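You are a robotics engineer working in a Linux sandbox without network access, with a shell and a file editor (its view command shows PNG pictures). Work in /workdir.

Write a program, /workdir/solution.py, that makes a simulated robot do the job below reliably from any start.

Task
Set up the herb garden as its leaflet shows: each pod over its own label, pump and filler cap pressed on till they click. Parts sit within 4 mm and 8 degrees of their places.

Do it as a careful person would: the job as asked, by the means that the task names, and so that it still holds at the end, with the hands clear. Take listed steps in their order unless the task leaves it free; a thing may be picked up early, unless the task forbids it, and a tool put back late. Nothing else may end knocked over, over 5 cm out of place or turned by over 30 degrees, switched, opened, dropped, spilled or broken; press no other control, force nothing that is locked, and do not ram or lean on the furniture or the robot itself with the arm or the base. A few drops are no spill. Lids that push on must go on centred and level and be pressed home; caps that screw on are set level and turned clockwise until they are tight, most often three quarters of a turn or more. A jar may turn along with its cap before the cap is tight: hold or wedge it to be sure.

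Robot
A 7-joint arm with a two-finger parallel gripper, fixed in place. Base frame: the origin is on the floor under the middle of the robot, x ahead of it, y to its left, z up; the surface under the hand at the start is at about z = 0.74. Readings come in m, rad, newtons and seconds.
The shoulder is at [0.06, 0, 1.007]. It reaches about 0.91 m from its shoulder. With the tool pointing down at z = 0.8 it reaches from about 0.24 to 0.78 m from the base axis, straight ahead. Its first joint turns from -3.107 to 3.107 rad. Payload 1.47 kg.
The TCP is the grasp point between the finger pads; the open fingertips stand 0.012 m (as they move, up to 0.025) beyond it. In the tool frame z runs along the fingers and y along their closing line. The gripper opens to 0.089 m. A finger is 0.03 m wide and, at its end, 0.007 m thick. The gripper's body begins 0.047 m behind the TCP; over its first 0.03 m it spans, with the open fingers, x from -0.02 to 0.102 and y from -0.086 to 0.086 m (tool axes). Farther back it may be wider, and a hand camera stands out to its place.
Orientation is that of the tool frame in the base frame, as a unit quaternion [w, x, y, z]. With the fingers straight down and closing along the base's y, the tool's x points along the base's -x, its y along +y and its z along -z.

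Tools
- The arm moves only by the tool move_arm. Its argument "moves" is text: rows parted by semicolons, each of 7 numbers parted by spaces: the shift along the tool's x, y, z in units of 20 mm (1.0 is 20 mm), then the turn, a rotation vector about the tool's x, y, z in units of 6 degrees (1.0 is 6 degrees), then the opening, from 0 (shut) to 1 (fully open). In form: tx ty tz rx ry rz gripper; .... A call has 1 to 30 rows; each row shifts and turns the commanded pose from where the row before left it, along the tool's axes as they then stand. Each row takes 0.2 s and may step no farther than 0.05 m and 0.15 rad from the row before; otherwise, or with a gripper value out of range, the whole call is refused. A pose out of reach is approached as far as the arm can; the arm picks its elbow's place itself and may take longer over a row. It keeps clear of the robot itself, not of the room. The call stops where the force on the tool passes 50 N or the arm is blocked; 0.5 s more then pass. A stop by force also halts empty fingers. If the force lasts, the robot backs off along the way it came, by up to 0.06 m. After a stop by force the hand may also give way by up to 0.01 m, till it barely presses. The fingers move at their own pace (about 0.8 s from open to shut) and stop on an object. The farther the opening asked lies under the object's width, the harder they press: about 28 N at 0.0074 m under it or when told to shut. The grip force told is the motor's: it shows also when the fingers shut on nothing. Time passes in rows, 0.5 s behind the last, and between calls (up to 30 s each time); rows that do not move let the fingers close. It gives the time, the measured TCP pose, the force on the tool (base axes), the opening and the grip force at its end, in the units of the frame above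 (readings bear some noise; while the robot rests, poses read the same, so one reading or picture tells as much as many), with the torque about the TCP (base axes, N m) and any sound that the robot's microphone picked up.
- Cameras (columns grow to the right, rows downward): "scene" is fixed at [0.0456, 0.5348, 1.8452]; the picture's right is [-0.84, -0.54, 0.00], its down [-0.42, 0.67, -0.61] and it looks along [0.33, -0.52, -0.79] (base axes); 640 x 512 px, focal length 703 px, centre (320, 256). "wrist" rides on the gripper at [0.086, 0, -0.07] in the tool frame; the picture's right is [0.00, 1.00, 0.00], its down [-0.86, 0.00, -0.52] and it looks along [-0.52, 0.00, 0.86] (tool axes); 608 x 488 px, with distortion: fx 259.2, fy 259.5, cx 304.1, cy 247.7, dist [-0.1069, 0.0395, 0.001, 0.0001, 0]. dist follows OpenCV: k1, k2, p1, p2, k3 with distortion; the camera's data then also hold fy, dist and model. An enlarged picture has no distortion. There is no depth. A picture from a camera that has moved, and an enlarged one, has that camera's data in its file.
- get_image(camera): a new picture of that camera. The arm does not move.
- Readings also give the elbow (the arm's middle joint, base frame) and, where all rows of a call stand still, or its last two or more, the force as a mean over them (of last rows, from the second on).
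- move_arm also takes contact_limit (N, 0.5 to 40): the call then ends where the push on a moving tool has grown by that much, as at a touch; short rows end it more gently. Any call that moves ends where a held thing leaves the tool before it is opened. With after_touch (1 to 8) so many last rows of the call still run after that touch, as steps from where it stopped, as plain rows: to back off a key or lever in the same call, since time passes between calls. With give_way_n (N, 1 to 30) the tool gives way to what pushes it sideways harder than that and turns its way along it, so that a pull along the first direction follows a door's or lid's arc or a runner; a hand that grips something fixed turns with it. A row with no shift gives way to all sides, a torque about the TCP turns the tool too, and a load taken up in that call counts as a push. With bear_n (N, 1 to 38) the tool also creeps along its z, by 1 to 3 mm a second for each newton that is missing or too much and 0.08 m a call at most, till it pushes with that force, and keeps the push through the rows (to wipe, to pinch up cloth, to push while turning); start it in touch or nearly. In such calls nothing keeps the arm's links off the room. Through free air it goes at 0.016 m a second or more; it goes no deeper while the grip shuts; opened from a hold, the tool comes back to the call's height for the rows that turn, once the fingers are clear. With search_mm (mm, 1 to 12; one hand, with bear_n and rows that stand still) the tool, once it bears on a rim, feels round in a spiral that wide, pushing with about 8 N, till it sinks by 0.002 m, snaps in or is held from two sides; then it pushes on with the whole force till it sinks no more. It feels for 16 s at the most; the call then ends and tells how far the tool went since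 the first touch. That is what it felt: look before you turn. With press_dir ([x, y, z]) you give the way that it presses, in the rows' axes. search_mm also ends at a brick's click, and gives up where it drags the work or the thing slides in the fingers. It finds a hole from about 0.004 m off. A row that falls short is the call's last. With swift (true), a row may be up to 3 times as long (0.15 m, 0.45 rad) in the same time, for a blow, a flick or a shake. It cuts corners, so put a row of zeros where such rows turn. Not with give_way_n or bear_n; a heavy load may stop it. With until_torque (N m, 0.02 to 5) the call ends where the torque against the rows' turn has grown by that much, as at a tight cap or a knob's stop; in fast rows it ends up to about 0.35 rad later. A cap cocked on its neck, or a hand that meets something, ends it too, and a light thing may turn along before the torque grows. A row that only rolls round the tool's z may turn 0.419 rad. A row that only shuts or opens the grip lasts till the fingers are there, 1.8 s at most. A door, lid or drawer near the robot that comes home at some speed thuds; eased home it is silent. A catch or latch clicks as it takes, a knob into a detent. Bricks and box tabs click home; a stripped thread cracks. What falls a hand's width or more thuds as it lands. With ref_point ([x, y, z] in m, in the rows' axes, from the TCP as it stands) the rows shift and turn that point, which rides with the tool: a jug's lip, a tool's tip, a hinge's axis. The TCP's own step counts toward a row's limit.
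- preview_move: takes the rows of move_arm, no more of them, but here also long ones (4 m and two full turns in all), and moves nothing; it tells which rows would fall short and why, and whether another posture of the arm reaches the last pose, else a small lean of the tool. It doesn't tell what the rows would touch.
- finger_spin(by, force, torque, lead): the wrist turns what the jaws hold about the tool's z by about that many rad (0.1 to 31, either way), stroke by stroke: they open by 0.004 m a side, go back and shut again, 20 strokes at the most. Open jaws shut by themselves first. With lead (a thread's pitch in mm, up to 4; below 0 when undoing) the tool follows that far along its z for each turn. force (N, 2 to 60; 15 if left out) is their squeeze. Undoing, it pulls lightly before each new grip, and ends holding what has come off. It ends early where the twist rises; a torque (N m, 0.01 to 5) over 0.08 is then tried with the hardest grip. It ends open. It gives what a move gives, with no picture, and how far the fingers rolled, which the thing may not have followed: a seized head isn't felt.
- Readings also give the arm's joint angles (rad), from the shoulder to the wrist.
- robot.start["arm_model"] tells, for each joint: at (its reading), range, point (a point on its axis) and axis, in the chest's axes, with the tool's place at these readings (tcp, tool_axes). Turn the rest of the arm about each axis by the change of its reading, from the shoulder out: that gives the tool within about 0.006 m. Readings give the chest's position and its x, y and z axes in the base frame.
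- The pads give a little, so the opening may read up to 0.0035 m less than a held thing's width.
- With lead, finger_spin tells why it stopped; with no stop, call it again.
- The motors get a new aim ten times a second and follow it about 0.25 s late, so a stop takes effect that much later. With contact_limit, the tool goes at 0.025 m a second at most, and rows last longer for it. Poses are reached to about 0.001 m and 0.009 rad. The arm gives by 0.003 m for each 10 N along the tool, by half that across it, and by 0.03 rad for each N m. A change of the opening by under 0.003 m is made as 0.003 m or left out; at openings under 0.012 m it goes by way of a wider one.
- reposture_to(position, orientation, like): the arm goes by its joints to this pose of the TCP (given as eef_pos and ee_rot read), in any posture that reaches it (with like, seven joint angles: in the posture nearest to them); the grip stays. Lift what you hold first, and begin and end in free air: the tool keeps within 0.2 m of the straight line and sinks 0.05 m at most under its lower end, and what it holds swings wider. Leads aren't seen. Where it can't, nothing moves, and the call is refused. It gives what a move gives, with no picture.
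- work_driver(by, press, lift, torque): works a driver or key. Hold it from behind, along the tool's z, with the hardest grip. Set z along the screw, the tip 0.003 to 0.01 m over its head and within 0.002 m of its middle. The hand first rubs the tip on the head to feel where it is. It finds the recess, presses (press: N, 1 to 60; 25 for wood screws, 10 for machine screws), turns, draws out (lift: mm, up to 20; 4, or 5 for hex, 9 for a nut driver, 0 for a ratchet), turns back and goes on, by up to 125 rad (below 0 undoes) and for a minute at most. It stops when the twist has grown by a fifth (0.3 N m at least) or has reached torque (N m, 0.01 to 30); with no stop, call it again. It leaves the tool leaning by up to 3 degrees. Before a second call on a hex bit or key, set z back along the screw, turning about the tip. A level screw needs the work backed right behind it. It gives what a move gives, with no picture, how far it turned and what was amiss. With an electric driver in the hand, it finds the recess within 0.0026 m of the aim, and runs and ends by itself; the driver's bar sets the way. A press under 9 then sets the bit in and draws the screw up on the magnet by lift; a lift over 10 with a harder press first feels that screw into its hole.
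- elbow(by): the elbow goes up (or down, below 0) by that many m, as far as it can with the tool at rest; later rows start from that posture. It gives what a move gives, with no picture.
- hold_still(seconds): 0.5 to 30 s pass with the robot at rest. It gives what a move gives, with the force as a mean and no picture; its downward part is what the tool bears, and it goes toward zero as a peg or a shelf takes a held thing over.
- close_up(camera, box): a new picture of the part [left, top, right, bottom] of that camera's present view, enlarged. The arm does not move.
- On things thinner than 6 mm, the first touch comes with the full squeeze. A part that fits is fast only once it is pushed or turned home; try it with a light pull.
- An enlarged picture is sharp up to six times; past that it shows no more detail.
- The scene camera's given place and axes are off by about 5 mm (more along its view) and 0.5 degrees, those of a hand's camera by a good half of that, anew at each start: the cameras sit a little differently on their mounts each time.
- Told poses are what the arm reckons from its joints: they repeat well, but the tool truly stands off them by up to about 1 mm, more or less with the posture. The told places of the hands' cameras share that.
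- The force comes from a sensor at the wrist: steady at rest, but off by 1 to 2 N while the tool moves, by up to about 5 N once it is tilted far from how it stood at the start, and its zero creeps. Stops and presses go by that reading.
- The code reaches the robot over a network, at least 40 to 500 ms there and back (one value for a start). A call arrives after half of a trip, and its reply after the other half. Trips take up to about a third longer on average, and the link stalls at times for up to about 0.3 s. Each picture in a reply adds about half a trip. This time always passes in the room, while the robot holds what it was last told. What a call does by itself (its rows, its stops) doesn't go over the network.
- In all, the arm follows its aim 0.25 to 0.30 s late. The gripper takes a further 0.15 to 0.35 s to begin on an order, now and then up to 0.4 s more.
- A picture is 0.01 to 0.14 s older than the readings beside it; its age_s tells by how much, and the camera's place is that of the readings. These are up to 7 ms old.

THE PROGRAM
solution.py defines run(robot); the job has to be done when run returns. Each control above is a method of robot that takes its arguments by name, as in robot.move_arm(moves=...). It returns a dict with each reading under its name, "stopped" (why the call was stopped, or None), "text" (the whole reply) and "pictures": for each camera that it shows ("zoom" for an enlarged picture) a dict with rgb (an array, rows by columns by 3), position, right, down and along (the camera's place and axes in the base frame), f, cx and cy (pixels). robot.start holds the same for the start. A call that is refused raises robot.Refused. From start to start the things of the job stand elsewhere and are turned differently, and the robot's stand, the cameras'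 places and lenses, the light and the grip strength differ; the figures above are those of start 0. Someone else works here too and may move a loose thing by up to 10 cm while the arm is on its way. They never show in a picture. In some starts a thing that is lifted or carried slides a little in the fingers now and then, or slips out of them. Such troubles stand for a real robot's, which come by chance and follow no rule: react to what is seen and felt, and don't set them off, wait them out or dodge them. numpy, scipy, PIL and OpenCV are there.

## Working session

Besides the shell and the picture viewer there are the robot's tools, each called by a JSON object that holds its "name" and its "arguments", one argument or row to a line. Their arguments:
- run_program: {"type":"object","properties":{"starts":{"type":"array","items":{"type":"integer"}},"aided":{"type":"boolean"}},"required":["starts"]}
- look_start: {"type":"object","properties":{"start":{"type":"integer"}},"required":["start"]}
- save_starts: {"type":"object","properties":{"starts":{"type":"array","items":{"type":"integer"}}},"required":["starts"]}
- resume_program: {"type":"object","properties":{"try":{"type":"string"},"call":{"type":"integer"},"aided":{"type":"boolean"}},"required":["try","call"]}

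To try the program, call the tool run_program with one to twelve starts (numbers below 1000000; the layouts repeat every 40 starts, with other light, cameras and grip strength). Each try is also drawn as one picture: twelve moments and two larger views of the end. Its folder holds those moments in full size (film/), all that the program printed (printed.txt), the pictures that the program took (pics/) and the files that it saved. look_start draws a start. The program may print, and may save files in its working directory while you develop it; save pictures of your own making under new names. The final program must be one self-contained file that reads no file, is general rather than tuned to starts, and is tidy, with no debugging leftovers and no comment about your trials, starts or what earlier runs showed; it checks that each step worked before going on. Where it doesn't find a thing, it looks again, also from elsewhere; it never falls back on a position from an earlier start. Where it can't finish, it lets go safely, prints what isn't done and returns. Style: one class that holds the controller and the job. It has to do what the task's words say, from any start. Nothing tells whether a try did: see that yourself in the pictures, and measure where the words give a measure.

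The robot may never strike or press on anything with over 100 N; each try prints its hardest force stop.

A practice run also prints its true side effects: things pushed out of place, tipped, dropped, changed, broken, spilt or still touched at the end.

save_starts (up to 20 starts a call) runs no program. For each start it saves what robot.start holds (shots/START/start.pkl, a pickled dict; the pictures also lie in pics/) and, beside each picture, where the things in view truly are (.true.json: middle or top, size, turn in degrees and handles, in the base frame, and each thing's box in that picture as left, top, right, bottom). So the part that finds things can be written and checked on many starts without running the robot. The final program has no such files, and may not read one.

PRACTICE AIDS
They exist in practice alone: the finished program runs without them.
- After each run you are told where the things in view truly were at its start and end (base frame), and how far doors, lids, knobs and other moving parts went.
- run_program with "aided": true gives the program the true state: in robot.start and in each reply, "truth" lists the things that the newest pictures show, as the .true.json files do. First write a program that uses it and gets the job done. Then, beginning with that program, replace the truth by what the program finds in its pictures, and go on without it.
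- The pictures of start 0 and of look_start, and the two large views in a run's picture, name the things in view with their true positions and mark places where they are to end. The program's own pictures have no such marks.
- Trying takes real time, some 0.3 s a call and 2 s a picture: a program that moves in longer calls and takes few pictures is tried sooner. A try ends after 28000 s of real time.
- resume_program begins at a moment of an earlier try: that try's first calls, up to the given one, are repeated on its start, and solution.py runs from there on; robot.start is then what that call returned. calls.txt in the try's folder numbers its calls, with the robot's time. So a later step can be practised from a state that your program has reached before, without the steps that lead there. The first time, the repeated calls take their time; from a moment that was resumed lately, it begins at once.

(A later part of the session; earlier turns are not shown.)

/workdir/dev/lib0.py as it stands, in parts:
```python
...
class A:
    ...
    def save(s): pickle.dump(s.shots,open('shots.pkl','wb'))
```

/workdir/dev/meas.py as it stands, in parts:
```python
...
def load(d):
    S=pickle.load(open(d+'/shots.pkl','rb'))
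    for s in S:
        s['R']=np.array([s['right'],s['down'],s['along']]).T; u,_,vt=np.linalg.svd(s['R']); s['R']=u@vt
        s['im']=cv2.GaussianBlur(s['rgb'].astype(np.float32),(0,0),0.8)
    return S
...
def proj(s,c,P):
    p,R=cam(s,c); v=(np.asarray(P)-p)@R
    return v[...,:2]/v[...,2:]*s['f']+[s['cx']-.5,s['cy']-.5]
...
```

```bash
cd /workdir; cat > /tmp/a.py <<'EOF'
import sys; sys.path.insert(0,'dev')
from meas import *
S=load('runs/007_start1'); c=np.zeros(6)
M=Image.new('RGB',(1800,660+330))
for k,(s,ax) in enumerate(zip(S[:3],(1,1,0))):
    a=np.arange(-.15,.15,.0005); z=np.arange(-.29,.04,.0005); Z,A=np.meshgrid(z,a,indexing='ij'); P=np.zeros(Z.shape+(3,)); P[...,ax]=A; P[...,2]=Z
    uv=proj(s,c,P@s['tR'].T+s['tp']).astype(np.float32); im=Image.fromarray(cv2.remap(s['rgb'],uv[...,0],uv[...,1],cv2.INTER_CUBIC)); d=ImageDraw.Draw(im)
    for v in range(-140,150,20):
        for w in range(-280,40,20): d.ellipse([300+2*v-1,580+2*w-1,300+2*v+1,580+2*w+1],fill=(0,255,0) if v*w else (255,0,0))
        d.text((292+2*v,648),str(v),fill=(255,255,0))
    for w in range(-280,40,20): d.text((0,575+2*w),str(w),fill=(255,255,0))
    M.paste(im,(600*k,0))
for k,s in enumerate([S[5],S[6],S[7],S[8]]): M.paste(Image.fromarray(s['rgb']).resize((410,330)),(420*k,660))
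M.save('/tmp/m.png')
EOF
python3 /tmp/a.py
```

```text
(no output)
```

View /tmp/m.png

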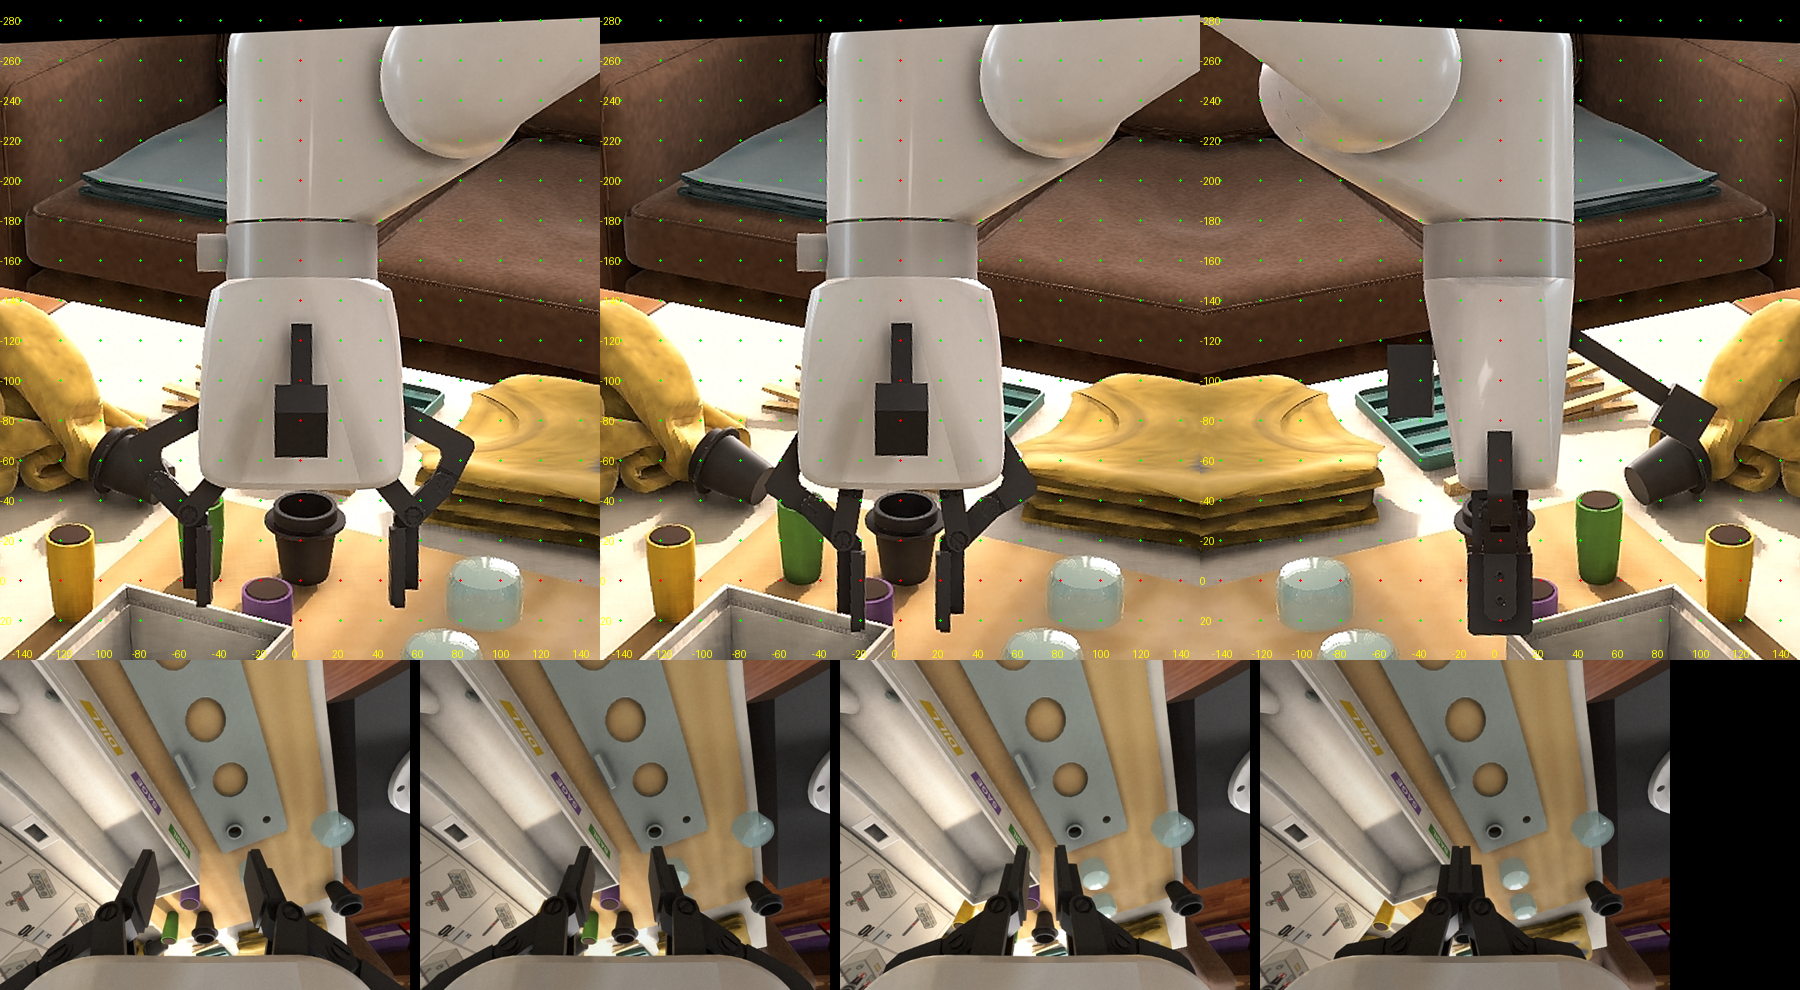

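```bash
cd /workdir
mkdir -p src; cat > src/a_head.py <<'EOF'
"""Sets up the herb garden kit in the order of its leaflet.

Parts are found by fitting their outlines to pictures of the hand camera, which is first
calibrated on the tank and on the fingers. Grips and routes are chosen with a model of the
hand, the arm and the bench. Poses are 4 x 4 matrices; lengths are in metres.
"""
from itertools import product
from types import SimpleNamespace as Record

import cv2
import numpy as np
from numpy.linalg import inv, norm
from scipy.spatial.transform import Rotation

UP = np.array([0.0, 0.0, 1.0])
DOWN = np.diag([-1.0, 1.0, -1.0, 1.0])
FULL_OPENING = 0.0888
BOARD_THICKNESS = 0.008
BOARD_LEVEL = 0.74 + BOARD_THICKNESS


def pose(shift=(0, 0, 0), turn=(0, 0, 0)):
    """A pose from a shift and a rotation vector."""
    matrix = np.eye(4)
    matrix[:3, :3] = cv2.Rodrigues(np.array(turn, float))[0]
    matrix[:3, 3] = shift
    return matrix


def spin(degrees):
    return pose(turn=np.radians(degrees) * UP)


def pitch(degrees):
    return pose(turn=(0, np.radians(degrees), 0))


def raised(frame, height):
    return pose(height * UP) @ frame


def carry(frame, points):
    """Points of a frame, given in the frame's parent."""
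    return np.asarray(points) @ frame[:3, :3].T + frame[:3, 3]


def turn_of(frame):
    return Rotation.from_matrix(frame[..., :3, :3]).as_rotvec()


def unit(vectors):
    return vectors / np.maximum(norm(vectors, axis=-1, keepdims=True), 1e-12)


def wrap(angle):
    return (angle + np.pi) % (2 * np.pi) - np.pi


def swing(start, end):
    """The rotation vector of the shortest turn from one direction to another."""
    axis = np.cross(start, end)
    return unit(axis) * np.arctan2(norm(axis), start @ end)


def tilt_of(frame):
    return np.degrees(np.arccos(np.clip(frame[2, 2], -1, 1)))


def box(xs, ys, zs):
    """A solid: its middle's pose, its half sizes and whether it is round about z."""
    low, high = np.sort(np.array([xs, ys, zs], float)).T
    return pose((low + high) / 2), (high - low) / 2, False


def drum(radius, zs, x=0.0, y=0.0):
    return box((x - radius, x + radius), (y - radius, y + radius), zs)[:2] + (True,)


def placed(frame, solids):
    return [(frame @ middle, half, rounded) for middle, half, rounded in solids]


def distance(points, solids):
    """How far points lie outside the nearest of the solids; below zero inside."""
    nearest = np.full(points.shape[:-1], 1.0)
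    for middle, half, rounded in solids:
        over = abs((points - middle[:3, 3]) @ middle[:3, :3])
        if rounded:
            over[..., 0], over[..., 1] = np.hypot(over[..., 0], over[..., 1]), -1
        over -= half
        gap = norm(np.maximum(over, 0), axis=-1) + np.minimum(over.max(-1), 0)
        nearest = np.minimum(nearest, gap)
    return nearest


def hidden(points, eye, solids):
    """Which points have one of the solids between them and the eye."""
    blocked = np.zeros(len(points), bool)
    for middle, half, rounded in solids:
        start = (points - middle[:3, 3]) @ middle[:3, :3]
        ray = (eye - points) @ middle[:3, :3] + 1e-9
        planes = np.stack([(-half - start) / ray, (half - start) / ray])
        enter, leave = planes.min(0).max(1), planes.max(0).min(1)
        if rounded:
            square = (ray[:, :2] ** 2).sum(1)
            closest = -(start[:, :2] * ray[:, :2]).sum(1) / square
            inside = closest ** 2 - ((start[:, :2] ** 2).sum(1) - half[0] ** 2) / square
            chord = np.sqrt(np.maximum(inside, 0))
            enter, leave = np.maximum(enter, closest - chord), np.minimum(leave, closest + chord)
        blocked |= np.maximum(enter, 0) + 0.001 / norm(ray, axis=1) < np.minimum(leave, 1)
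    return blocked


def balls(solids):
    """Balls (x, y, z, radius) that stand in for solids when clearances are worked out."""
    found = []
    for middle, half, rounded in solids:
        radius = half.min()
        steps = [np.linspace(radius - h, h - radius, 1 + int(np.ceil(
            2 * (h - radius) / max(1.5 * radius, 0.008) - 1e-6))) for h in half]
        inner = np.array(list(product(*steps)))
        if rounded:
            inner[:, :2] /= np.maximum(norm(inner[:, :2], axis=1, keepdims=True)
                                       / (half[0] - radius + 1e-9), 1)
        else:
            corners = np.array(list(product((-1, 1), repeat=3))) * (half - radius / 5)
            found.append(np.c_[carry(middle, corners), np.full(8, radius / 5)])
        found.append(np.c_[carry(middle, inner), np.full(len(inner), radius)])
    return np.vstack(found)


def tip_reach(opening):
    """How far the fingertips stand beyond the TCP; the fingers swing on 55 mm links."""
    return np.sqrt(0.055 ** 2 - (0.0355 - (FULL_OPENING - opening) / 2) ** 2) - 0.0298


def finger_solids(opening):
    tip, solids = tip_reach(opening), []
    knuckle = np.array([0.046 + 0.39 * opening, -0.036 - 0.35 * opening])
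    for side in (-1, 1):
        face = side * opening / 2
        solids += [box((-0.0155, 0.0155), (face, face + side * 0.007), (tip - 0.039, tip)),
                   box((-0.009, 0.009), (face + side * 0.006, face + side * 0.014),
                       (tip - 0.039, tip - 0.008)),
                   box((-0.014, 0.014), (face + side * 0.003, face + side * 0.018),
                       (tip - 0.06, tip - 0.038)),
                   box((-0.007, 0.007), (face + side * 0.014, side * (knuckle[0] + 0.007)),
                       (knuckle[1] - 0.012, (knuckle[1] + tip - 0.03) / 2))]
    return solids


HAND_BODY = [box((-0.027, 0.027), (-0.051, 0.051), (-0.1, -0.047)),
             box((-0.036, 0.036), (-0.05, 0.05), (-0.15, -0.095)),
             box((-0.057, -0.03), (-0.022, 0.022), (-0.12, -0.08)),
             drum(0.04, (-0.29, -0.13))]
HAND_CAMERA = [box((0.076, 0.108), (-0.014, 0.014), (-0.098, -0.061)),
               box((0.04, 0.085), (-0.008, 0.008), (-0.125, -0.09))]


def line(start, end, shade=0, count=10):
    """Samples of an edge: place, direction, and shade (1: brighter to its left, -1: darker)."""
    start, end = np.array(start, float), np.array(end, float)
    places = start + np.outer(np.linspace(0.08, 0.92, count), end - start)
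    return np.c_[places, np.tile(unit(end - start), (count, 1)), np.full(count, shade)]


def rectangle(xs, ys, z, shade=0, spacing=0.008):
    corners = np.array([(xs[0], ys[0], z), (xs[1], ys[0], z), (xs[1], ys[1], z), (xs[0], ys[1], z)])
    return np.vstack([line(a, b, shade, max(5, int(norm(b - a) / spacing)))
                      for a, b in zip(corners, np.roll(corners, -1, 0))])


def circle(radius, z, shade=0, x=0.0, y=0.0, count=40):
    angle = np.arange(count) * 2 * np.pi / count
    cos, sin, one = np.cos(angle), np.sin(angle), np.ones(count)
    return np.c_[x + radius * cos, y + radius * sin, z * one, -sin, cos, 0 * one, shade * one]


# The kit, in the tank's frame: the origin lies under the tank's middle, x points to its socket.
PEG, CUP, NECK, SOCKET = (-0.018, -0.095), (0.026, -0.116), (-0.02, -0.112), (0.072, 0.0)
HOLES = (0.095, 0.025, -0.045)
TANK_SOLIDS = [box((-0.055, 0.055), (-0.15, 0.15), (0, 0.004)),
               box((-0.055, -0.048), (-0.15, 0.15), (0, 0.06)),
               box((0.048, 0.055), (-0.15, 0.15), (0, 0.06)),
               box((-0.055, 0.055), (-0.15, -0.143), (0, 0.06)),
               box((-0.055, 0.055), (0.143, 0.15), (0, 0.06)),
               box((0.054, 0.09), (-0.018, 0.018), (0, 0.06)),
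               drum(0.014, (0, 0.03), *CUP)]
BOARD = box((-0.25, 0.13), (-0.37, 0.37), (-BOARD_THICKNESS, 0))
TABLE = box((-0.8, 0.6), (-1.2, 1.2), (-0.1, -BOARD_THICKNESS))
POST_STAND = pose((-0.1, -0.2, 0))
STAND_BLOCK = placed(POST_STAND, [box((-0.018, 0.018), (-0.018, 0.018), (0, 0.024))])[0]
LEAFLET = placed(pose((0.193, 0.03, -BOARD_THICKNESS)) @ pitch(26),
                 [box((0, 0.03), (-0.212, 0.212), (-0.02, 0.3))])[0]
ROBOT_COLUMN = [drum(0.07, (0.6, 0.9), 0.06), drum(0.095, (0.88, 1.07), 0.06)]
EOF
cat > src/c_motion.py <<'EOF'

    # ---- The arm ----

    def note(self, reply):
        """Takes over the readings of a reply."""
        w, x, y, z = reply["ee_rot"]
        self.tool = pose(reply["eef_pos"], Rotation.from_quat([x, y, z, w]).as_rotvec())
        self.joints = np.array(reply["joint angles"])
        self.width = reply["width"]
        self.force = np.array(reply["wrist_force"])
        self.clicked |= "click" in str(reply.get("sound", "")).lower()
        return reply

    def chain(self, joints):
        """The tool's poses and the joints' places and axes for rows of joint angles."""
        model = self.robot.start["arm_model"]
        frames = np.tile(pose(self.robot.start["chest position"]), (len(joints), 1, 1))
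        places, axes = [], []
        for point, axis, angle in zip(np.array(model["point"]), np.array(model["axis"]),
                                      (joints - model["at"]).T):
            places.append(frames[:, :3, :3] @ point + frames[:, :3, 3])
            axes.append(frames[:, :3, :3] @ axis)
            step = np.tile(np.eye(4), (len(joints), 1, 1))
            step[:, :3, :3] = Rotation.from_rotvec(np.outer(angle, axis)).as_matrix()
            step[:, :3, 3] = point - step[:, :3, :3] @ point
            frames = frames @ step
        tool = pose(model["tcp"], Rotation.from_matrix(np.array(model["tool_axes"]).T).as_rotvec())
        return frames @ tool, np.stack(places, 1), np.stack(axes, 1)

    def postures(self, tools):
        """Joint angles with the elbow on top for tool poses, and how much room the joints keep."""
        bearing = np.arctan2(tools[:, 1, 3], tools[:, 0, 3] - 0.06)
        heading = np.array([self.heading(tool)[0] for tool in tools])
        joints = np.tile([0.0, 0.2, 0.0, 1.6, 0.0, 1.35, 0.0], (len(tools), 1))
        joints[:, 0], joints[:, 6] = bearing, wrap(np.pi + bearing - heading)
        for _ in range(25):
            reached, places, axes = self.chain(joints)
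            error = np.c_[tools[:, :3, 3] - reached[:, :3, 3],
                          0.3 * turn_of(tools @ inv(reached))]
            lever = np.cross(axes, reached[:, None, :3, 3] - places)
            slope = np.concatenate([lever, 0.3 * axes], 2)
            slope[:, 2] = 0
            step = (slope @ np.linalg.solve(slope.transpose(0, 2, 1) @ slope + 1e-4 * np.eye(6),
                                            error[..., None]))[..., 0]
            joints += step / np.maximum(abs(step).max(1, keepdims=True) / 0.4, 1)
            joints[:, 3] = np.maximum(joints[:, 3], 0.35)
        joints[:, 6] = wrap(joints[:, 6])
        low, high = np.array(self.robot.start["arm_model"]["range"]).T
        low[3], low[5] = 0.45, 0.15
        room = np.minimum(joints - low, high - joints).min(1)
        return joints, np.where(norm(error, axis=1) < 0.002, room, -1.0)

    @staticmethod
    def heading(tool):
        """A tool pose's turn about the vertical, and the lean that follows it."""
        lean = swing(-UP, tool[:3, 2])
        return turn_of(pose(turn=-lean) @ tool @ DOWN)[2], lean

    def arm_clearance(self, joints, solids):
        places = self.chain(joints)[1]
        share = np.linspace(0, 1, 7)[:, None]
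        forearm = places[:, None, 3] * (1 - share) + places[:, None, 5] * share
        return distance(forearm, solids).min(1) - 0.06

    @staticmethod
    def clearance(tools, shape, solids):
        """The least gap between solids and balls that ride with the tool, for each tool pose."""
        points = shape[:, :3] @ tools[:, :3, :3].transpose(0, 2, 1) + tools[:, None, :3, 3]
        middle = points.reshape(-1, 3).mean(0)
        spread = norm(points - middle, axis=-1).max() + 0.08
        near = [solid for solid in solids if distance(middle[None], [solid])[0] < spread]
        return (distance(points, near) - shape[:, 3]).min(1)

    def send(self, tools, opening=None, rests=0, **options):
        """Moves through tool poses, one a row; gives why the arm stopped, if it did."""
        if opening is not None:
            self.opening = float(np.clip(opening, 0, FULL_OPENING))
        rows, before = [], self.tool
        for tool in tools:
            step = inv(before) @ tool
            rows.append([*step[:3, 3] / 0.02, *turn_of(step) / np.radians(6)])
            before = tool
        rows += [[0] * 6] * rests
        for first in range(0, len(rows), 30):
            moves = "; ".join(" ".join(f"{value:.4f}" for value in [*row, self.opening / FULL_OPENING])
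                              for row in rows[first:first + 30])
            stopped = self.note(self.robot.move_arm(moves=moves, **options))["stopped"]
            if stopped:
                return stopped
        return None

    def between(self, start, end, stride, whole_turns=0):
        """Evenly spaced tool poses from one pose to another."""
        (first, first_lean), (last, last_lean) = self.heading(start), self.heading(end)
        turn = wrap(last - first) + 2 * np.pi * whole_turns
        shift = end[:3, 3] - start[:3, 3]
        count = int(max(norm(shift) / stride, (abs(turn) + norm(last_lean - first_lean)) / 0.135)) + 1
        return [pose(start[:3, 3] + share * shift, first_lean + share * (last_lean - first_lean))
                @ pose(turn=(first + share * turn) * UP) @ DOWN
                for share in np.arange(1, count + 1) / count]

    def straight(self, goal, stride=0.02, **options):
        return self.send(self.between(self.tool, goal, stride), **options)

    def settle(self, goal, within=0.0003):
        """Takes out what is left of the pose's error after a move."""
        for _ in range(3):
            error = inv(self.tool) @ goal
            if norm(error[:3, 3]) < within and norm(turn_of(error)) < 8 * within:
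                break
            if self.straight(goal, rests=1):
                break

    def set_fingers(self, opening):
        self.send([], opening, rests=1)

    def routes(self, goal):
        """Ways up, across and down to a pose, the lowest first."""
        start = self.tool
        joints = self.postures(np.array([start, goal]))[0]
        roll = self.joints[6] + wrap(joints[0, 6] - self.joints[6])
        turn = joints[1, 0] - joints[0, 0] - joints[1, 6] + roll
        shortest = wrap(self.heading(goal)[0] - self.heading(start)[0])
        whole_turns = round((turn - shortest) / (2 * np.pi))
        stride = 0.04 if self.held is None else 0.025
        lowest = max(start[2, 3], goal[2, 3])
        for height, reach in product(np.arange(lowest, max(lowest + 0.01, 1.2), 0.03), (0.0, 0.06)):
            corners = []
            for end in (start, goal):
                outward = end[:3, 3] * (1, 1, 0)
                corner = raised(end, height - end[2, 3])
                corner[:3, 3] -= unit(outward) * reach * np.sign(norm(outward) - 0.45)
                corners.append(corner)
            yield (self.between(start, corners[0], stride) + corners[:1]
                   + self.between(*corners, stride, whole_turns) + corners[1:]
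                   + self.between(corners[1], goal, stride))

    def travel(self, goal, opening=None):
        """Goes to a pose along the lowest route that keeps well clear of everything."""
        opening = self.opening if opening is None else opening
        solids = self.obstacles()
        shape = finger_solids(self.width) + HAND_BODY + HAND_CAMERA
        if self.held is None:
            shape += finger_solids(opening)
        else:
            shape += placed(self.in_hand, SHAPES[self.held.kind].solids)
        shape = balls(shape)
        ends = self.clearance(np.array([self.tool, goal]), shape, solids).min()
        wanted, best = min(0.02, ends - 0.001), (-np.inf, None)
        for route in self.routes(goal):
            tools = np.array(route)
            halves = tools.copy()
            halves[1:, :3, 3] = (tools[1:, :3, 3] + tools[:-1, :3, 3]) / 2
            gap = self.clearance(np.concatenate([tools, halves]), shape, solids).min()
            if gap <= best[0]:
                continue
            joints, room = self.postures(tools)
            gap = min(gap, self.arm_clearance(joints, solids[len(ROBOT_COLUMN):]).min())
            gap -= 0.01 * (room.min() < -0.3)
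            if gap > best[0]:
                best = gap, route
            if gap >= wanted:
                break
        if best[0] < min(0.002, wanted):
            raise Setback("no clear route")
        stopped = self.send(best[1], opening, rests=1)
        if stopped or norm(self.tool[:3, 3] - goal[:3, 3]) > 0.01:
            raise Setback(f"the arm did not get there ({stopped})")
EOF
cat > dev/hook_survey.py <<'EOF'

class Setback(Exception): pass
def run(robot):
    import pickle,time
    j=HerbGarden.__new__(HerbGarden); j.robot=robot; j.clicked=False; j.held=None; j.opening=FULL_OPENING; j.note(robot.start)
    post=[t for t in robot.start['truth'] if t['name']=='lamp post'][0]['centre']
    tank=pose((post[0]+.1,post[1]+.2,.748))
    j.obstacles=lambda: ROBOT_COLUMN+placed(tank,TANK_SOLIDS+[BOARD,TABLE,LEAFLET,box((-.11,-.09),(-.21,-.19),(0,.19))])
    shots=[]
    def snap(name,b,cam='wrist'):
        r=robot.close_up(camera=cam,box=b); z=dict(r['pictures']['zoom'],name=name,tool=j.tool.copy(),w=j.width); shots.append(z)
    snap('scene',[0,0,640,512],'scene')
    for k,(x,y,z,yaw) in enumerate([(-.05,-.13,.31,90),(-.05,.17,.31,90),(.02,0,.29,180),(-.05,.13,.31,270),(-.05,-.17,.31,270)]):
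        goal=tank@pose((x,y,z))@spin(yaw)@DOWN; t=time.time()
        j.travel(goal); e=inv(goal)@j.tool
        print(k,np.round(e[:3,3]*1e3,1),np.round(turn_of(e)*1e3,1),j.joints,j.postures(goal[None]),time.time()-t)
        if k==2:
            for i in range(4):
                j.straight(goal,rests=1); e=inv(goal)@j.tool; print('  settle',np.round(e[:3,3]*1e3,1),np.round(turn_of(e)*1e3,1))
        snap(f'{k}w',[0,0,608,488]); snap(f'{k}l',[20,40,340,296]); snap(f'{k}r',[268,40,588,296]); snap(f'{k}f',[152,160,456,404])
    pickle.dump(dict(shots=shots,truth=robot.start['truth'],tank=tank),open('survey.pkl','wb'))
EOF
(cat src/a_head.py; echo; echo; echo "class HerbGarden:"; cat src/c_motion.py dev/hook_survey.py) > solution.py
```

```text
(no output)
```

{"name": "run_program", "arguments": {
  "starts": [0,2],
  "aided": true
}}

```text
start 0: the program ran to its end; ended at 25 s after 30 calls; force stops 0; side effects: none; picture: runs/008_start0/film.png
truly, at the start (base frame, m): level float middle [0.334, -0.463, 0.787], turned -95.0 degrees; planter deck middle [0.283, -0.22, 0.761], turned -90.0 degrees; grow basket middle [0.282, 0.079, 0.773], turned 87.0 degrees; basil pod middle [0.688, 0.063, 0.767], turned -116.0 degrees; sprouting dome middle [0.339, -0.006, 0.764], turned 19.0 degrees; grow basket middle [0.407, 0.129, 0.773], turned -1.0 degrees; sage pod middle [0.507, 0.112, 0.775], turned 5.0 degrees; sprouting dome middle [0.599, -0.152, 0.761], turned -101.0 degrees; grow basket middle [0.46, 0.032, 0.773], turned 168.0 degrees; dill pod middle [0.425, -0.032, 0.775], turned 153.0 degrees; sprouting dome middle [0.603, 0.051, 0.761], turned 62.0 degrees; lamp post middle [0.358, -0.42, 0.843], turned -90.0 degrees; grow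 lamp middle [0.476, -0.5, 0.762], turned -87.0 degrees; water pump middle [0.268, -0.42, 0.766], turned -90.0 degrees; filler cap middle [0.294, -0.564, 0.756], turned 55.0 degrees; garden kit board middle [0.398, -0.22, 0.756], turned -90.0 degrees
truly, at the end (base frame, m): level float middle [0.334, -0.463, 0.787], turned -95.0 degrees; planter deck middle [0.283, -0.22, 0.761], turned -90.0 degrees; grow basket middle [0.282, 0.079, 0.773], turned 87.0 degrees; basil pod middle [0.688, 0.063, 0.767], turned -116.0 degrees; sprouting dome middle [0.339, -0.006, 0.764], turned 19.0 degrees; grow basket middle [0.407, 0.129, 0.773], turned -1.0 degrees; sage pod middle [0.507, 0.112, 0.775], turned 5.0 degrees; sprouting dome middle [0.599, -0.152, 0.761], turned -101.0 degrees; grow basket middle [0.46, 0.032, 0.773], turned 168.0 degrees; dill pod middle [0.425, -0.032, 0.775], turned 153.0 degrees; sprouting dome middle [0.603, 0.051, 0.761], turned 62.0 degrees; lamp post middle [0.358, -0.42, 0.843], turned -90.0 degrees; grow lamp middle [0.476, -0.5, 0.762], turned -87.0 degrees; water pump middle [0.268, -0.42, 0.766], turned -90.0 degrees; filler cap middle [0.294, -0.564, 0.756], turned 55.0 degrees; planter tank middle [0.475, -0.22, 0.778], turned -90.0 degrees
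0 [-0.1 -0.1  0.4] [-1.4 -1.4 -0. ] [-0.909  0.051  0.126  1.721 -0.007  1.374  0.789] (array([[-7.88439351e-01,  4.75072692e-02,  0.00000000e+00,
         1.72412754e+00, -1.13989044e-04,  1.36980608e+00,
         7.82307354e-01]]), array([1.21980608])) 2.2887120246887207
1 [-0.2  0.  -0.5] [-1.4 -1.4 -0. ] [-0.693 -0.485  0.433  2.19   0.201  1.403  1.232] (array([[-1.42679066e-01, -4.33978420e-01,  0.00000000e+00,
         2.19915638e+00, -1.42555625e-04,  1.37627831e+00,
         1.42806553e+00]]), array([0.95989362])) 2.1110451221466064
2 [-0.3 -0.1  0.3] [-2.  2.  2.] [-0.613 -0.026  0.127  1.868  0.002  1.299 -0.483] (array([[-4.84817201e-01, -2.40930868e-02,  0.00000000e+00,
         1.86408320e+00, -1.21368687e-04,  1.30145306e+00,
        -4.84868115e-01]]), array([1.15145306])) 2.6503169536590576
  settle [-0.3 -0.1  0. ] [-4.  2.  2.]
  settle [ 0.5 -0.1 -0.3] [ 6. -4. -8.]
  settle [0.3 0.2 0. ] [-4.  2.  2.]
  settle [ 0.3  0.2 -0.1] [-4.  2.  2.]
3 [ 0.2 -1.  -0.6] [1.4 7.1 1.4] [-0.408 -0.412  0.122  2.176  0.056  1.377 -1.878] (array([[-2.53542964e-01, -4.06729830e-01,  0.00000000e+00,
         2.17746752e+00, -1.41082957e-04,  1.37071773e+00,
        -1.82439041e+00]]), array([0.98158248])) 2.4811105728149414
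4 [-0.4  0.7 -0.4] [-1.4  4.2  1.4] [-0.618  0.159 -0.251  1.592  0.044  1.398 -2.442] (array([[-8.42636409e-01,  1.50719067e-01,  0.00000000e+00,
         1.59704604e+00, -1.07299512e-04,  1.39367255e+00,
        -2.41347889e+00]]), array([0.64085111])) 2.1354496479034424

start 2: the program ran to its end; ended at 36 s after 31 calls; force stops 0; side effects: none; picture: runs/008_start2/film.png
truly, at the start (base frame, m): level float middle [0.649, -0.431, 0.787], turned 141.0 degrees; planter deck middle [0.443, -0.028, 0.761], turned -76.0 degrees; grow basket middle [0.367, 0.261, 0.773], turned -57.0 degrees; basil pod middle [0.732, 0.167, 0.775], turned 76.0 degrees; sprouting dome middle [0.577, 0.179, 0.764], turned -55.0 degrees; grow basket middle [0.453, 0.264, 0.773], turned -114.0 degrees; sage pod middle [0.729, 0.043, 0.775], turned 90.0 degrees; sprouting dome middle [0.503, 0.165, 0.764], turned -90.0 degrees; grow basket middle [0.55, 0.256, 0.773], turned 12.0 degrees; dill pod middle [0.768, 0.225, 0.767], turned -172.0 degrees; sprouting dome middle [0.666, 0.14, 0.764], turned -132.0 degrees; lamp post middle [0.508, -0.27, 0.843], turned -90.0 degrees; grow lamp middle [0.618, -0.339, 0.762], turned 0.0 degrees; water pump middle [0.388, -0.28, 0.766], turned 51.0 degrees; filler cap middle [0.412, -0.446, 0.754], turned -69.0 degrees; garden kit board middle [0.548, -0.07, 0.756], turned -90.0 degrees
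truly, at the end (base frame, m): level float middle [0.649, -0.431, 0.787], turned 141.0 degrees; planter deck middle [0.443, -0.028, 0.761], turned -76.0 degrees; grow basket middle [0.367, 0.261, 0.773], turned -57.0 degrees; sprouting dome middle [0.577, 0.179, 0.764], turned -55.0 degrees; grow basket middle [0.453, 0.264, 0.773], turned -114.0 degrees; sprouting dome middle [0.503, 0.165, 0.764], turned -90.0 degrees; grow basket middle [0.55, 0.256, 0.773], turned 12.0 degrees; sprouting dome middle [0.666, 0.14, 0.764], turned -132.0 degrees; lamp post middle [0.508, -0.27, 0.843], turned -90.0 degrees; grow lamp middle [0.618, -0.339, 0.762], turned 0.0 degrees; water pump middle [0.388, -0.28, 0.766], turned 51.0 degrees; filler cap middle [0.412, -0.446, 0.754], turned -69.0 degrees; planter tank middle [0.625, -0.07, 0.778], turned -90.0 degrees; garden kit board middle [0.548, -0.07, 0.756], turned -90.0 degrees; herb garden leaflet middle [0.877, -0.048, 0.873], turned -86.0 degrees; egg cup middle [0.653, -0.54, 0.762], turned -90.0 degrees
0 [-0.2 -1.1 -0.1] [ 0.  -2.8 -7.1] [ 0.365  0.302 -0.899  1.52   0.241  1.436  1.021] (array([[-3.82264146e-01,  2.02073969e-01,  0.00000000e+00,
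         1.53042800e+00,  1.28508533e-04,  1.40919054e+00,
         1.18853827e+00]]), array([1.080428])) 5.744091272354126
1 [-0.1 -1.3  0.5] [-4.2  1.4  1.4] [ 0.787  0.129 -0.637  1.653  0.077  1.388  1.714] (array([[1.97711475e-01, 9.82522833e-02, 0.00000000e+00, 1.66259334e+00,
        1.36658153e-04, 1.38081913e+00, 1.76851408e+00]]), array([1.21259334])) 2.1731767654418945
2 [-0.6  0.1 -0.5] [-4.  4.  2.] [ 0.351  0.382 -0.609  1.41   0.215  1.414 -0.255] (array([[-1.23047116e-01,  3.34415727e-01,  0.00000000e+00,
         1.40672853e+00,  7.00211400e-05,  1.40057952e+00,
        -1.23037490e-01]]), array([0.95672853])) 2.609443426132202
  settle [-0.8  0.1  0.6] [-4.  4.  2.]
  settle [ 0.6 -0.1 -0.5] [ 8. -2.  2.]
  settle [0.5 0.6 0.6] [-0. -6. -6.]
  settle [-0.5 -0.8 -0.5] [-4.  2.  2.]
3 [ 0.  -0.2  0.2] [-7.1  4.2  2.8] [ 0.449  0.073 -0.344  1.7    0.028  1.367 -1.468] (array([[ 1.19501974e-01,  7.64772174e-02,  0.00000000e+00,
         1.68919782e+00,  3.75531370e-05,  1.37600494e+00,
        -1.45126766e+00]]), array([1.22600494])) 2.7567968368530273
4 [-0.2  0.4 -0.5] [5.7 0.  2.8] [ 0.059  0.319 -0.63   1.435  0.185  1.454 -2.138] (array([[-4.49269940e-01,  2.63509444e-01,  0.00000000e+00,
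         1.44818082e+00,  3.38459203e-05,  1.42996101e+00,
        -2.02004705e+00]]), array([0.99818082])) 2.0935587882995605
```

```bash
cd /workdir; cat > dev/sm.py <<'EOF'
import sys,pickle,numpy as np
from PIL import Image, ImageDraw
S=pickle.load(open(sys.argv[1],'rb')); S=S['shots'] if isinstance(S,dict) else S; cols=int(sys.argv[2]); sc=float(sys.argv[3]); names=sys.argv[4:]
sel=[(i,s) for n in names for i,s in enumerate(S) if s['name']==n or str(i)==n] if names else list(enumerate(S))
w,h=int(608*sc),int(488*sc)
M=Image.new('RGB',(w*cols,h*((len(sel)+cols-1)//cols)))
for k,(i,s) in enumerate(sel):
    im=Image.fromarray(s['rgb']).resize((w,h),Image.LANCZOS); ImageDraw.Draw(im).text((2,2),f"{i} {s['name']} {s['f']:.0f}",fill=(255,0,255)); M.paste(im,((k%cols)*w,(k//cols)*h))
M.save('/tmp/m.png')
EOF
python3 dev/sm.py runs/008_start2/survey.pkl 4 0.68 0w 0l 0r 0f 1w 1l 1r 2w 3w 3l 3r 4w
```

```text
(no output)
```

View /tmp/m.png

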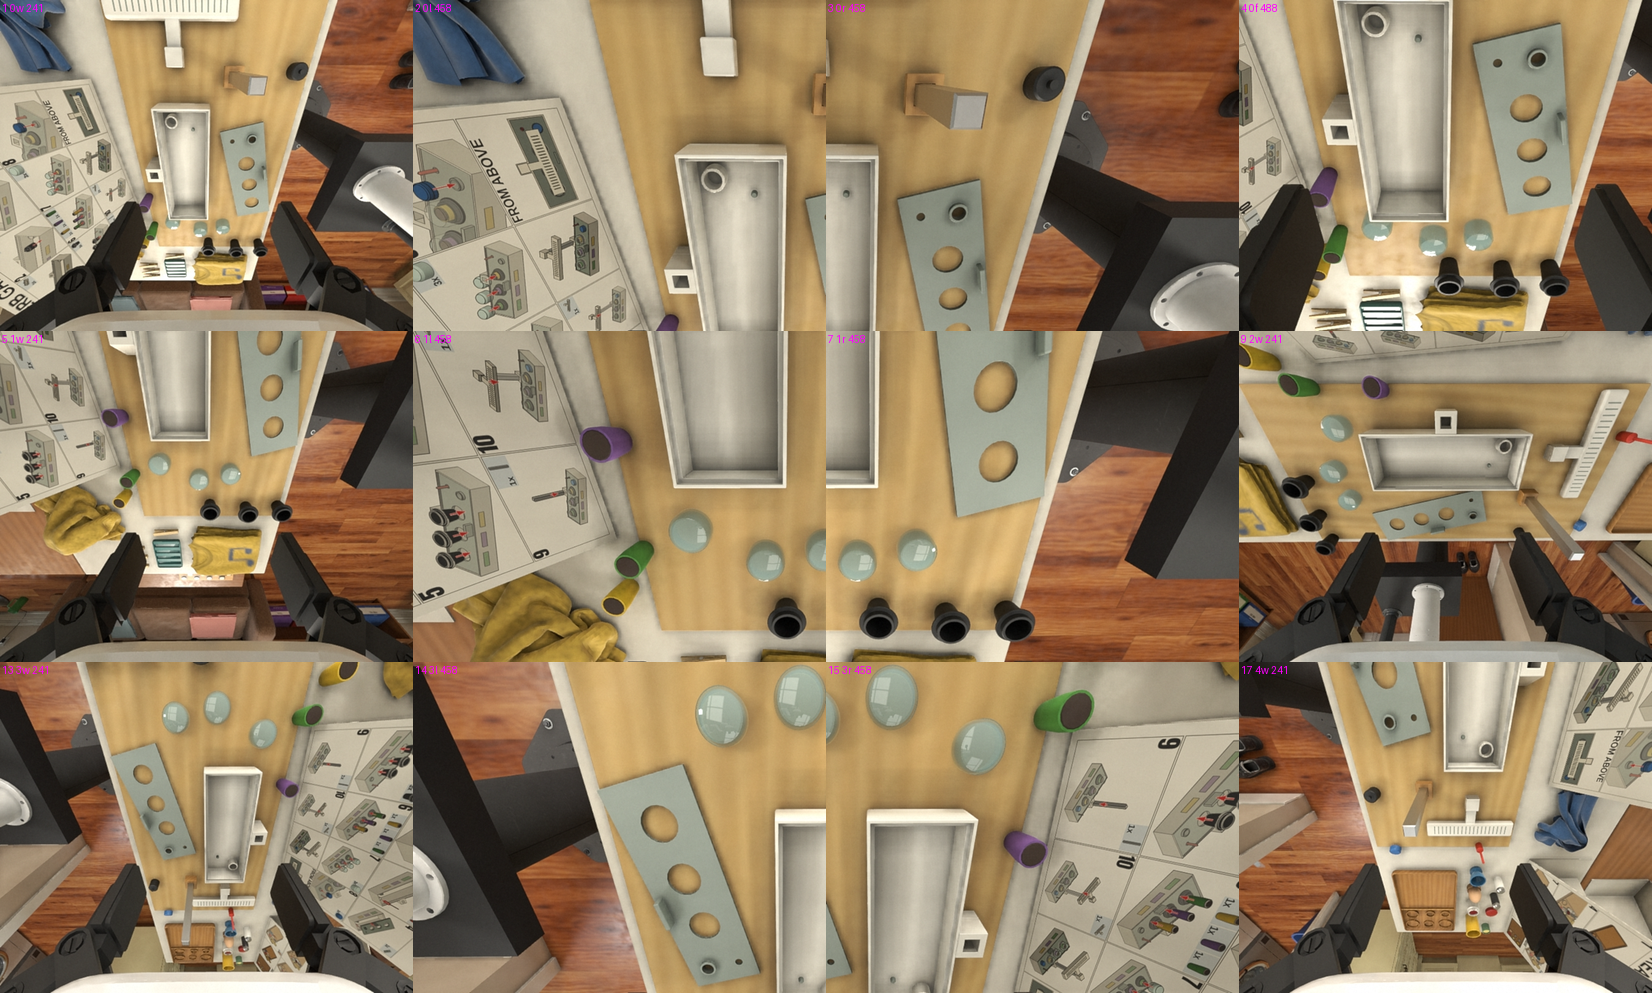

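```bash
cd /workdir; cat > dev/hook_survey.py <<'EOF'

class Setback(Exception): pass
def run(robot):
    import pickle,time
    j=HerbGarden.__new__(HerbGarden); j.robot=robot; j.clicked=False; j.held=None; j.opening=FULL_OPENING; j.note(robot.start)
    post=[t for t in robot.start['truth'] if t['name']=='lamp post'][0]['centre']
    tank=pose((post[0]+.1,post[1]+.2,.748))
    j.obstacles=lambda: ROBOT_COLUMN+placed(tank,TANK_SOLIDS+[BOARD,TABLE,LEAFLET,box((-.11,-.09),(-.21,-.19),(0,.19))])
    shots=[]; log=[]
    def snap(name,b,cam='wrist'):
        r=robot.close_up(camera=cam,box=b); z=dict(r['pictures']['zoom'],name=name,tool=j.tool.copy(),w=j.width); shots.append(z)
    snap('scene',[0,0,640,512],'scene')
    for k,(x,y,yaw,slant) in enumerate([(-.06,-.27,90,-10),(-.06,0,90,5),(-.06,.26,90,25),(0,.26,270,-10),(0,0,270,5),(0,-.27,270,25)]):
        R=spin(yaw)@pitch(16-slant)@DOWN
        ray=(spin(yaw)@pitch(-slant))[:3,:3]@-UP
        goal=tank@pose(np.array([x,y,0])-.4*ray)@R@pose((-.086,0,.07))
        j.travel(goal); log.append((j.joints,j.postures(goal[None])[1]))
        snap(f'{k}',[129,35,479,315])
        if k in(1,4): snap(f'{k}f',[164,180,444,404])
    pickle.dump(dict(shots=shots,truth=robot.start['truth'],tank=tank,log=log,start={k:v for k,v in robot.start.items()}),open('survey.pkl','wb'))
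EOF
(cat src/a_head.py; echo; echo; echo "class HerbGarden:"; cat src/c_motion.py dev/hook_survey.py) > solution.py
```

```text
(no output)
```

{"name": "run_program", "arguments": {
  "starts": [11,13],
  "aided": true
}}

```text
start 11: the program crashed; ended at 29 s after 15 calls; force stops 0; side effects: none; picture: runs/009_start11/film.png
truly, at the start (base frame, m): level float middle [0.48, -0.539, 0.787], turned 64.0 degrees; planter deck middle [0.448, -0.279, 0.761], turned 100.0 degrees; grow basket middle [0.392, 0.039, 0.773], turned 98.0 degrees; basil pod middle [0.772, -0.144, 0.754], turned -90.0 degrees; sprouting dome middle [0.406, -0.061, 0.764], turned 93.0 degrees; grow basket middle [0.503, 0.05, 0.773], turned -90.0 degrees; sage pod middle [0.678, -0.064, 0.775], turned -90.0 degrees; sprouting dome middle [0.523, -0.064, 0.764], turned -143.0 degrees; grow basket middle [0.61, 0.024, 0.773], turned 51.0 degrees; dill pod middle [0.724, 0.076, 0.775], turned 77.0 degrees; sprouting dome middle [0.751, -0.023, 0.761], turned 167.0 degrees; lamp post middle [0.508, -0.47, 0.843], turned -90.0 degrees; grow lamp middle [0.662, -0.547, 0.762], turned -42.0 degrees; water pump middle [0.359, -0.468, 0.766], turned -179.0 degrees; filler cap middle [0.368, -0.571, 0.756], turned -22.0 degrees
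truly, at the end (base frame, m): level float middle [0.48, -0.539, 0.787], turned 64.0 degrees; planter deck middle [0.448, -0.279, 0.761], turned 100.0 degrees; grow basket middle [0.392, 0.039, 0.773], turned 98.0 degrees; basil pod middle [0.772, -0.144, 0.754], turned -90.0 degrees; sprouting dome middle [0.406, -0.061, 0.764], turned 93.0 degrees; grow basket middle [0.503, 0.05, 0.773], turned -90.0 degrees; sage pod middle [0.678, -0.064, 0.775], turned -90.0 degrees; sprouting dome middle [0.523, -0.064, 0.764], turned -143.0 degrees; grow basket middle [0.61, 0.024, 0.773], turned 51.0 degrees; dill pod middle [0.724, 0.076, 0.775], turned 77.0 degrees; sprouting dome middle [0.751, -0.023, 0.761], turned 167.0 degrees; lamp post middle [0.508, -0.47, 0.843], turned -90.0 degrees; grow lamp middle [0.662, -0.547, 0.762], turned -42.0 degrees; water pump middle [0.359, -0.468, 0.766], turned -179.0 degrees; filler cap middle [0.368, -0.571, 0.756], turned -22.0 degrees; planter tank middle [0.625, -0.27, 0.778], turned -90.0 degrees
Traceback (most recent call last):
  File "solution.py", line 383, in run
    j.travel(goal); log.append((j.joints,j.postures(goal[None])[1]))
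    ~~~~~~~~^^^^^^
  File "solution.py", line 366, in travel
    raise Setback(f"the arm did not get there ({stopped})")
<run_path>.Setback: the arm did not get there (None)

start 13: the program ran to its end; ended at 32 s after 17 calls; force stops 0; side effects: none; picture: runs/009_start13/film.png
truly, at the start (base frame, m): level float middle [0.217, -0.493, 0.749], turned 0.0 degrees; planter deck middle [0.283, -0.07, 0.761], turned -90.0 degrees; grow basket middle [0.229, 0.204, 0.773], turned 95.0 degrees; basil pod middle [0.369, -0.047, 0.775], turned -17.0 degrees; sprouting dome middle [0.229, 0.126, 0.764], turned 135.0 degrees; grow basket middle [0.353, 0.25, 0.773], turned -90.0 degrees; sage pod middle [0.614, 0.147, 0.758], turned -42.0 degrees; sprouting dome middle [0.377, 0.18, 0.764], turned 158.0 degrees; grow basket middle [0.472, 0.208, 0.773], turned 97.0 degrees; dill pod middle [0.428, 0.11, 0.775], turned 169.0 degrees; sprouting dome middle [0.596, 0.247, 0.762], turned -31.0 degrees; lamp post middle [0.358, -0.27, 0.843], turned -90.0 degrees; grow lamp middle [0.502, -0.355, 0.762], turned 99.0 degrees; water pump middle [0.285, -0.252, 0.766], turned -135.0 degrees; filler cap middle [0.27, -0.402, 0.756], turned -124.0 degrees; planter tank middle [0.475, -0.07, 0.778], turned -90.0 degrees
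truly, at the end (base frame, m): level float middle [0.217, -0.493, 0.749], turned 0.0 degrees; planter deck middle [0.283, -0.07, 0.761], turned -90.0 degrees; grow basket middle [0.229, 0.204, 0.773], turned 95.0 degrees; basil pod middle [0.369, -0.047, 0.775], turned -17.0 degrees; sprouting dome middle [0.229, 0.126, 0.764], turned 135.0 degrees; grow basket middle [0.353, 0.25, 0.773], turned -90.0 degrees; sage pod middle [0.614, 0.147, 0.758], turned -42.0 degrees; sprouting dome middle [0.377, 0.18, 0.764], turned 158.0 degrees; grow basket middle [0.472, 0.208, 0.773], turned 97.0 degrees; dill pod middle [0.428, 0.11, 0.775], turned 169.0 degrees; sprouting dome middle [0.596, 0.247, 0.762], turned -31.0 degrees; lamp post middle [0.358, -0.27, 0.843], turned -90.0 degrees; grow lamp middle [0.502, -0.355, 0.762], turned 99.0 degrees; water pump middle [0.285, -0.252, 0.766], turned -135.0 degrees; filler cap middle [0.27, -0.402, 0.756], turned -124.0 degrees; planter tank middle [0.475, -0.07, 0.778], turned -90.0 degrees
```

```bash
cd /workdir; python3 dev/sm.py runs/009_start11/survey.pkl 4 0.68 1 2 3 4 5 6 7 8; python3 -c "
import pickle
for k in (11,13): print(*pickle.load(open(f'runs/009_start{k}/survey.pkl','rb'))['log'],sep='\n')"
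```

```text
Traceback (most recent call last):
  File "/workdir/dev/sm.py", line 3, in <module>
    S=pickle.load(open(sys.argv[1],'rb')); S=S['shots'] if isinstance(S,dict) else S; cols=int(sys.argv[2]); sc=float(sys.argv[3]); names=sys.argv[4:]
                  ~~~~^^^^^^^^^^^^^^^^^^
FileNotFoundError: [Errno 2] No such file or directory: 'runs/009_start11/survey.pkl'
Traceback (most recent call last):
  File "<string>", line 3, in <module>
    for k in (11,13): print(*pickle.load(open(f'runs/009_start{k}/survey.pkl','rb'))['log'],sep='\n')
                                         ~~~~^^^^^^^^^^^^^^^^^^^^^^^^^^^^^^^^^^^^^^
FileNotFoundError: [Errno 2] No such file or directory: 'runs/009_start11/survey.pkl'
```

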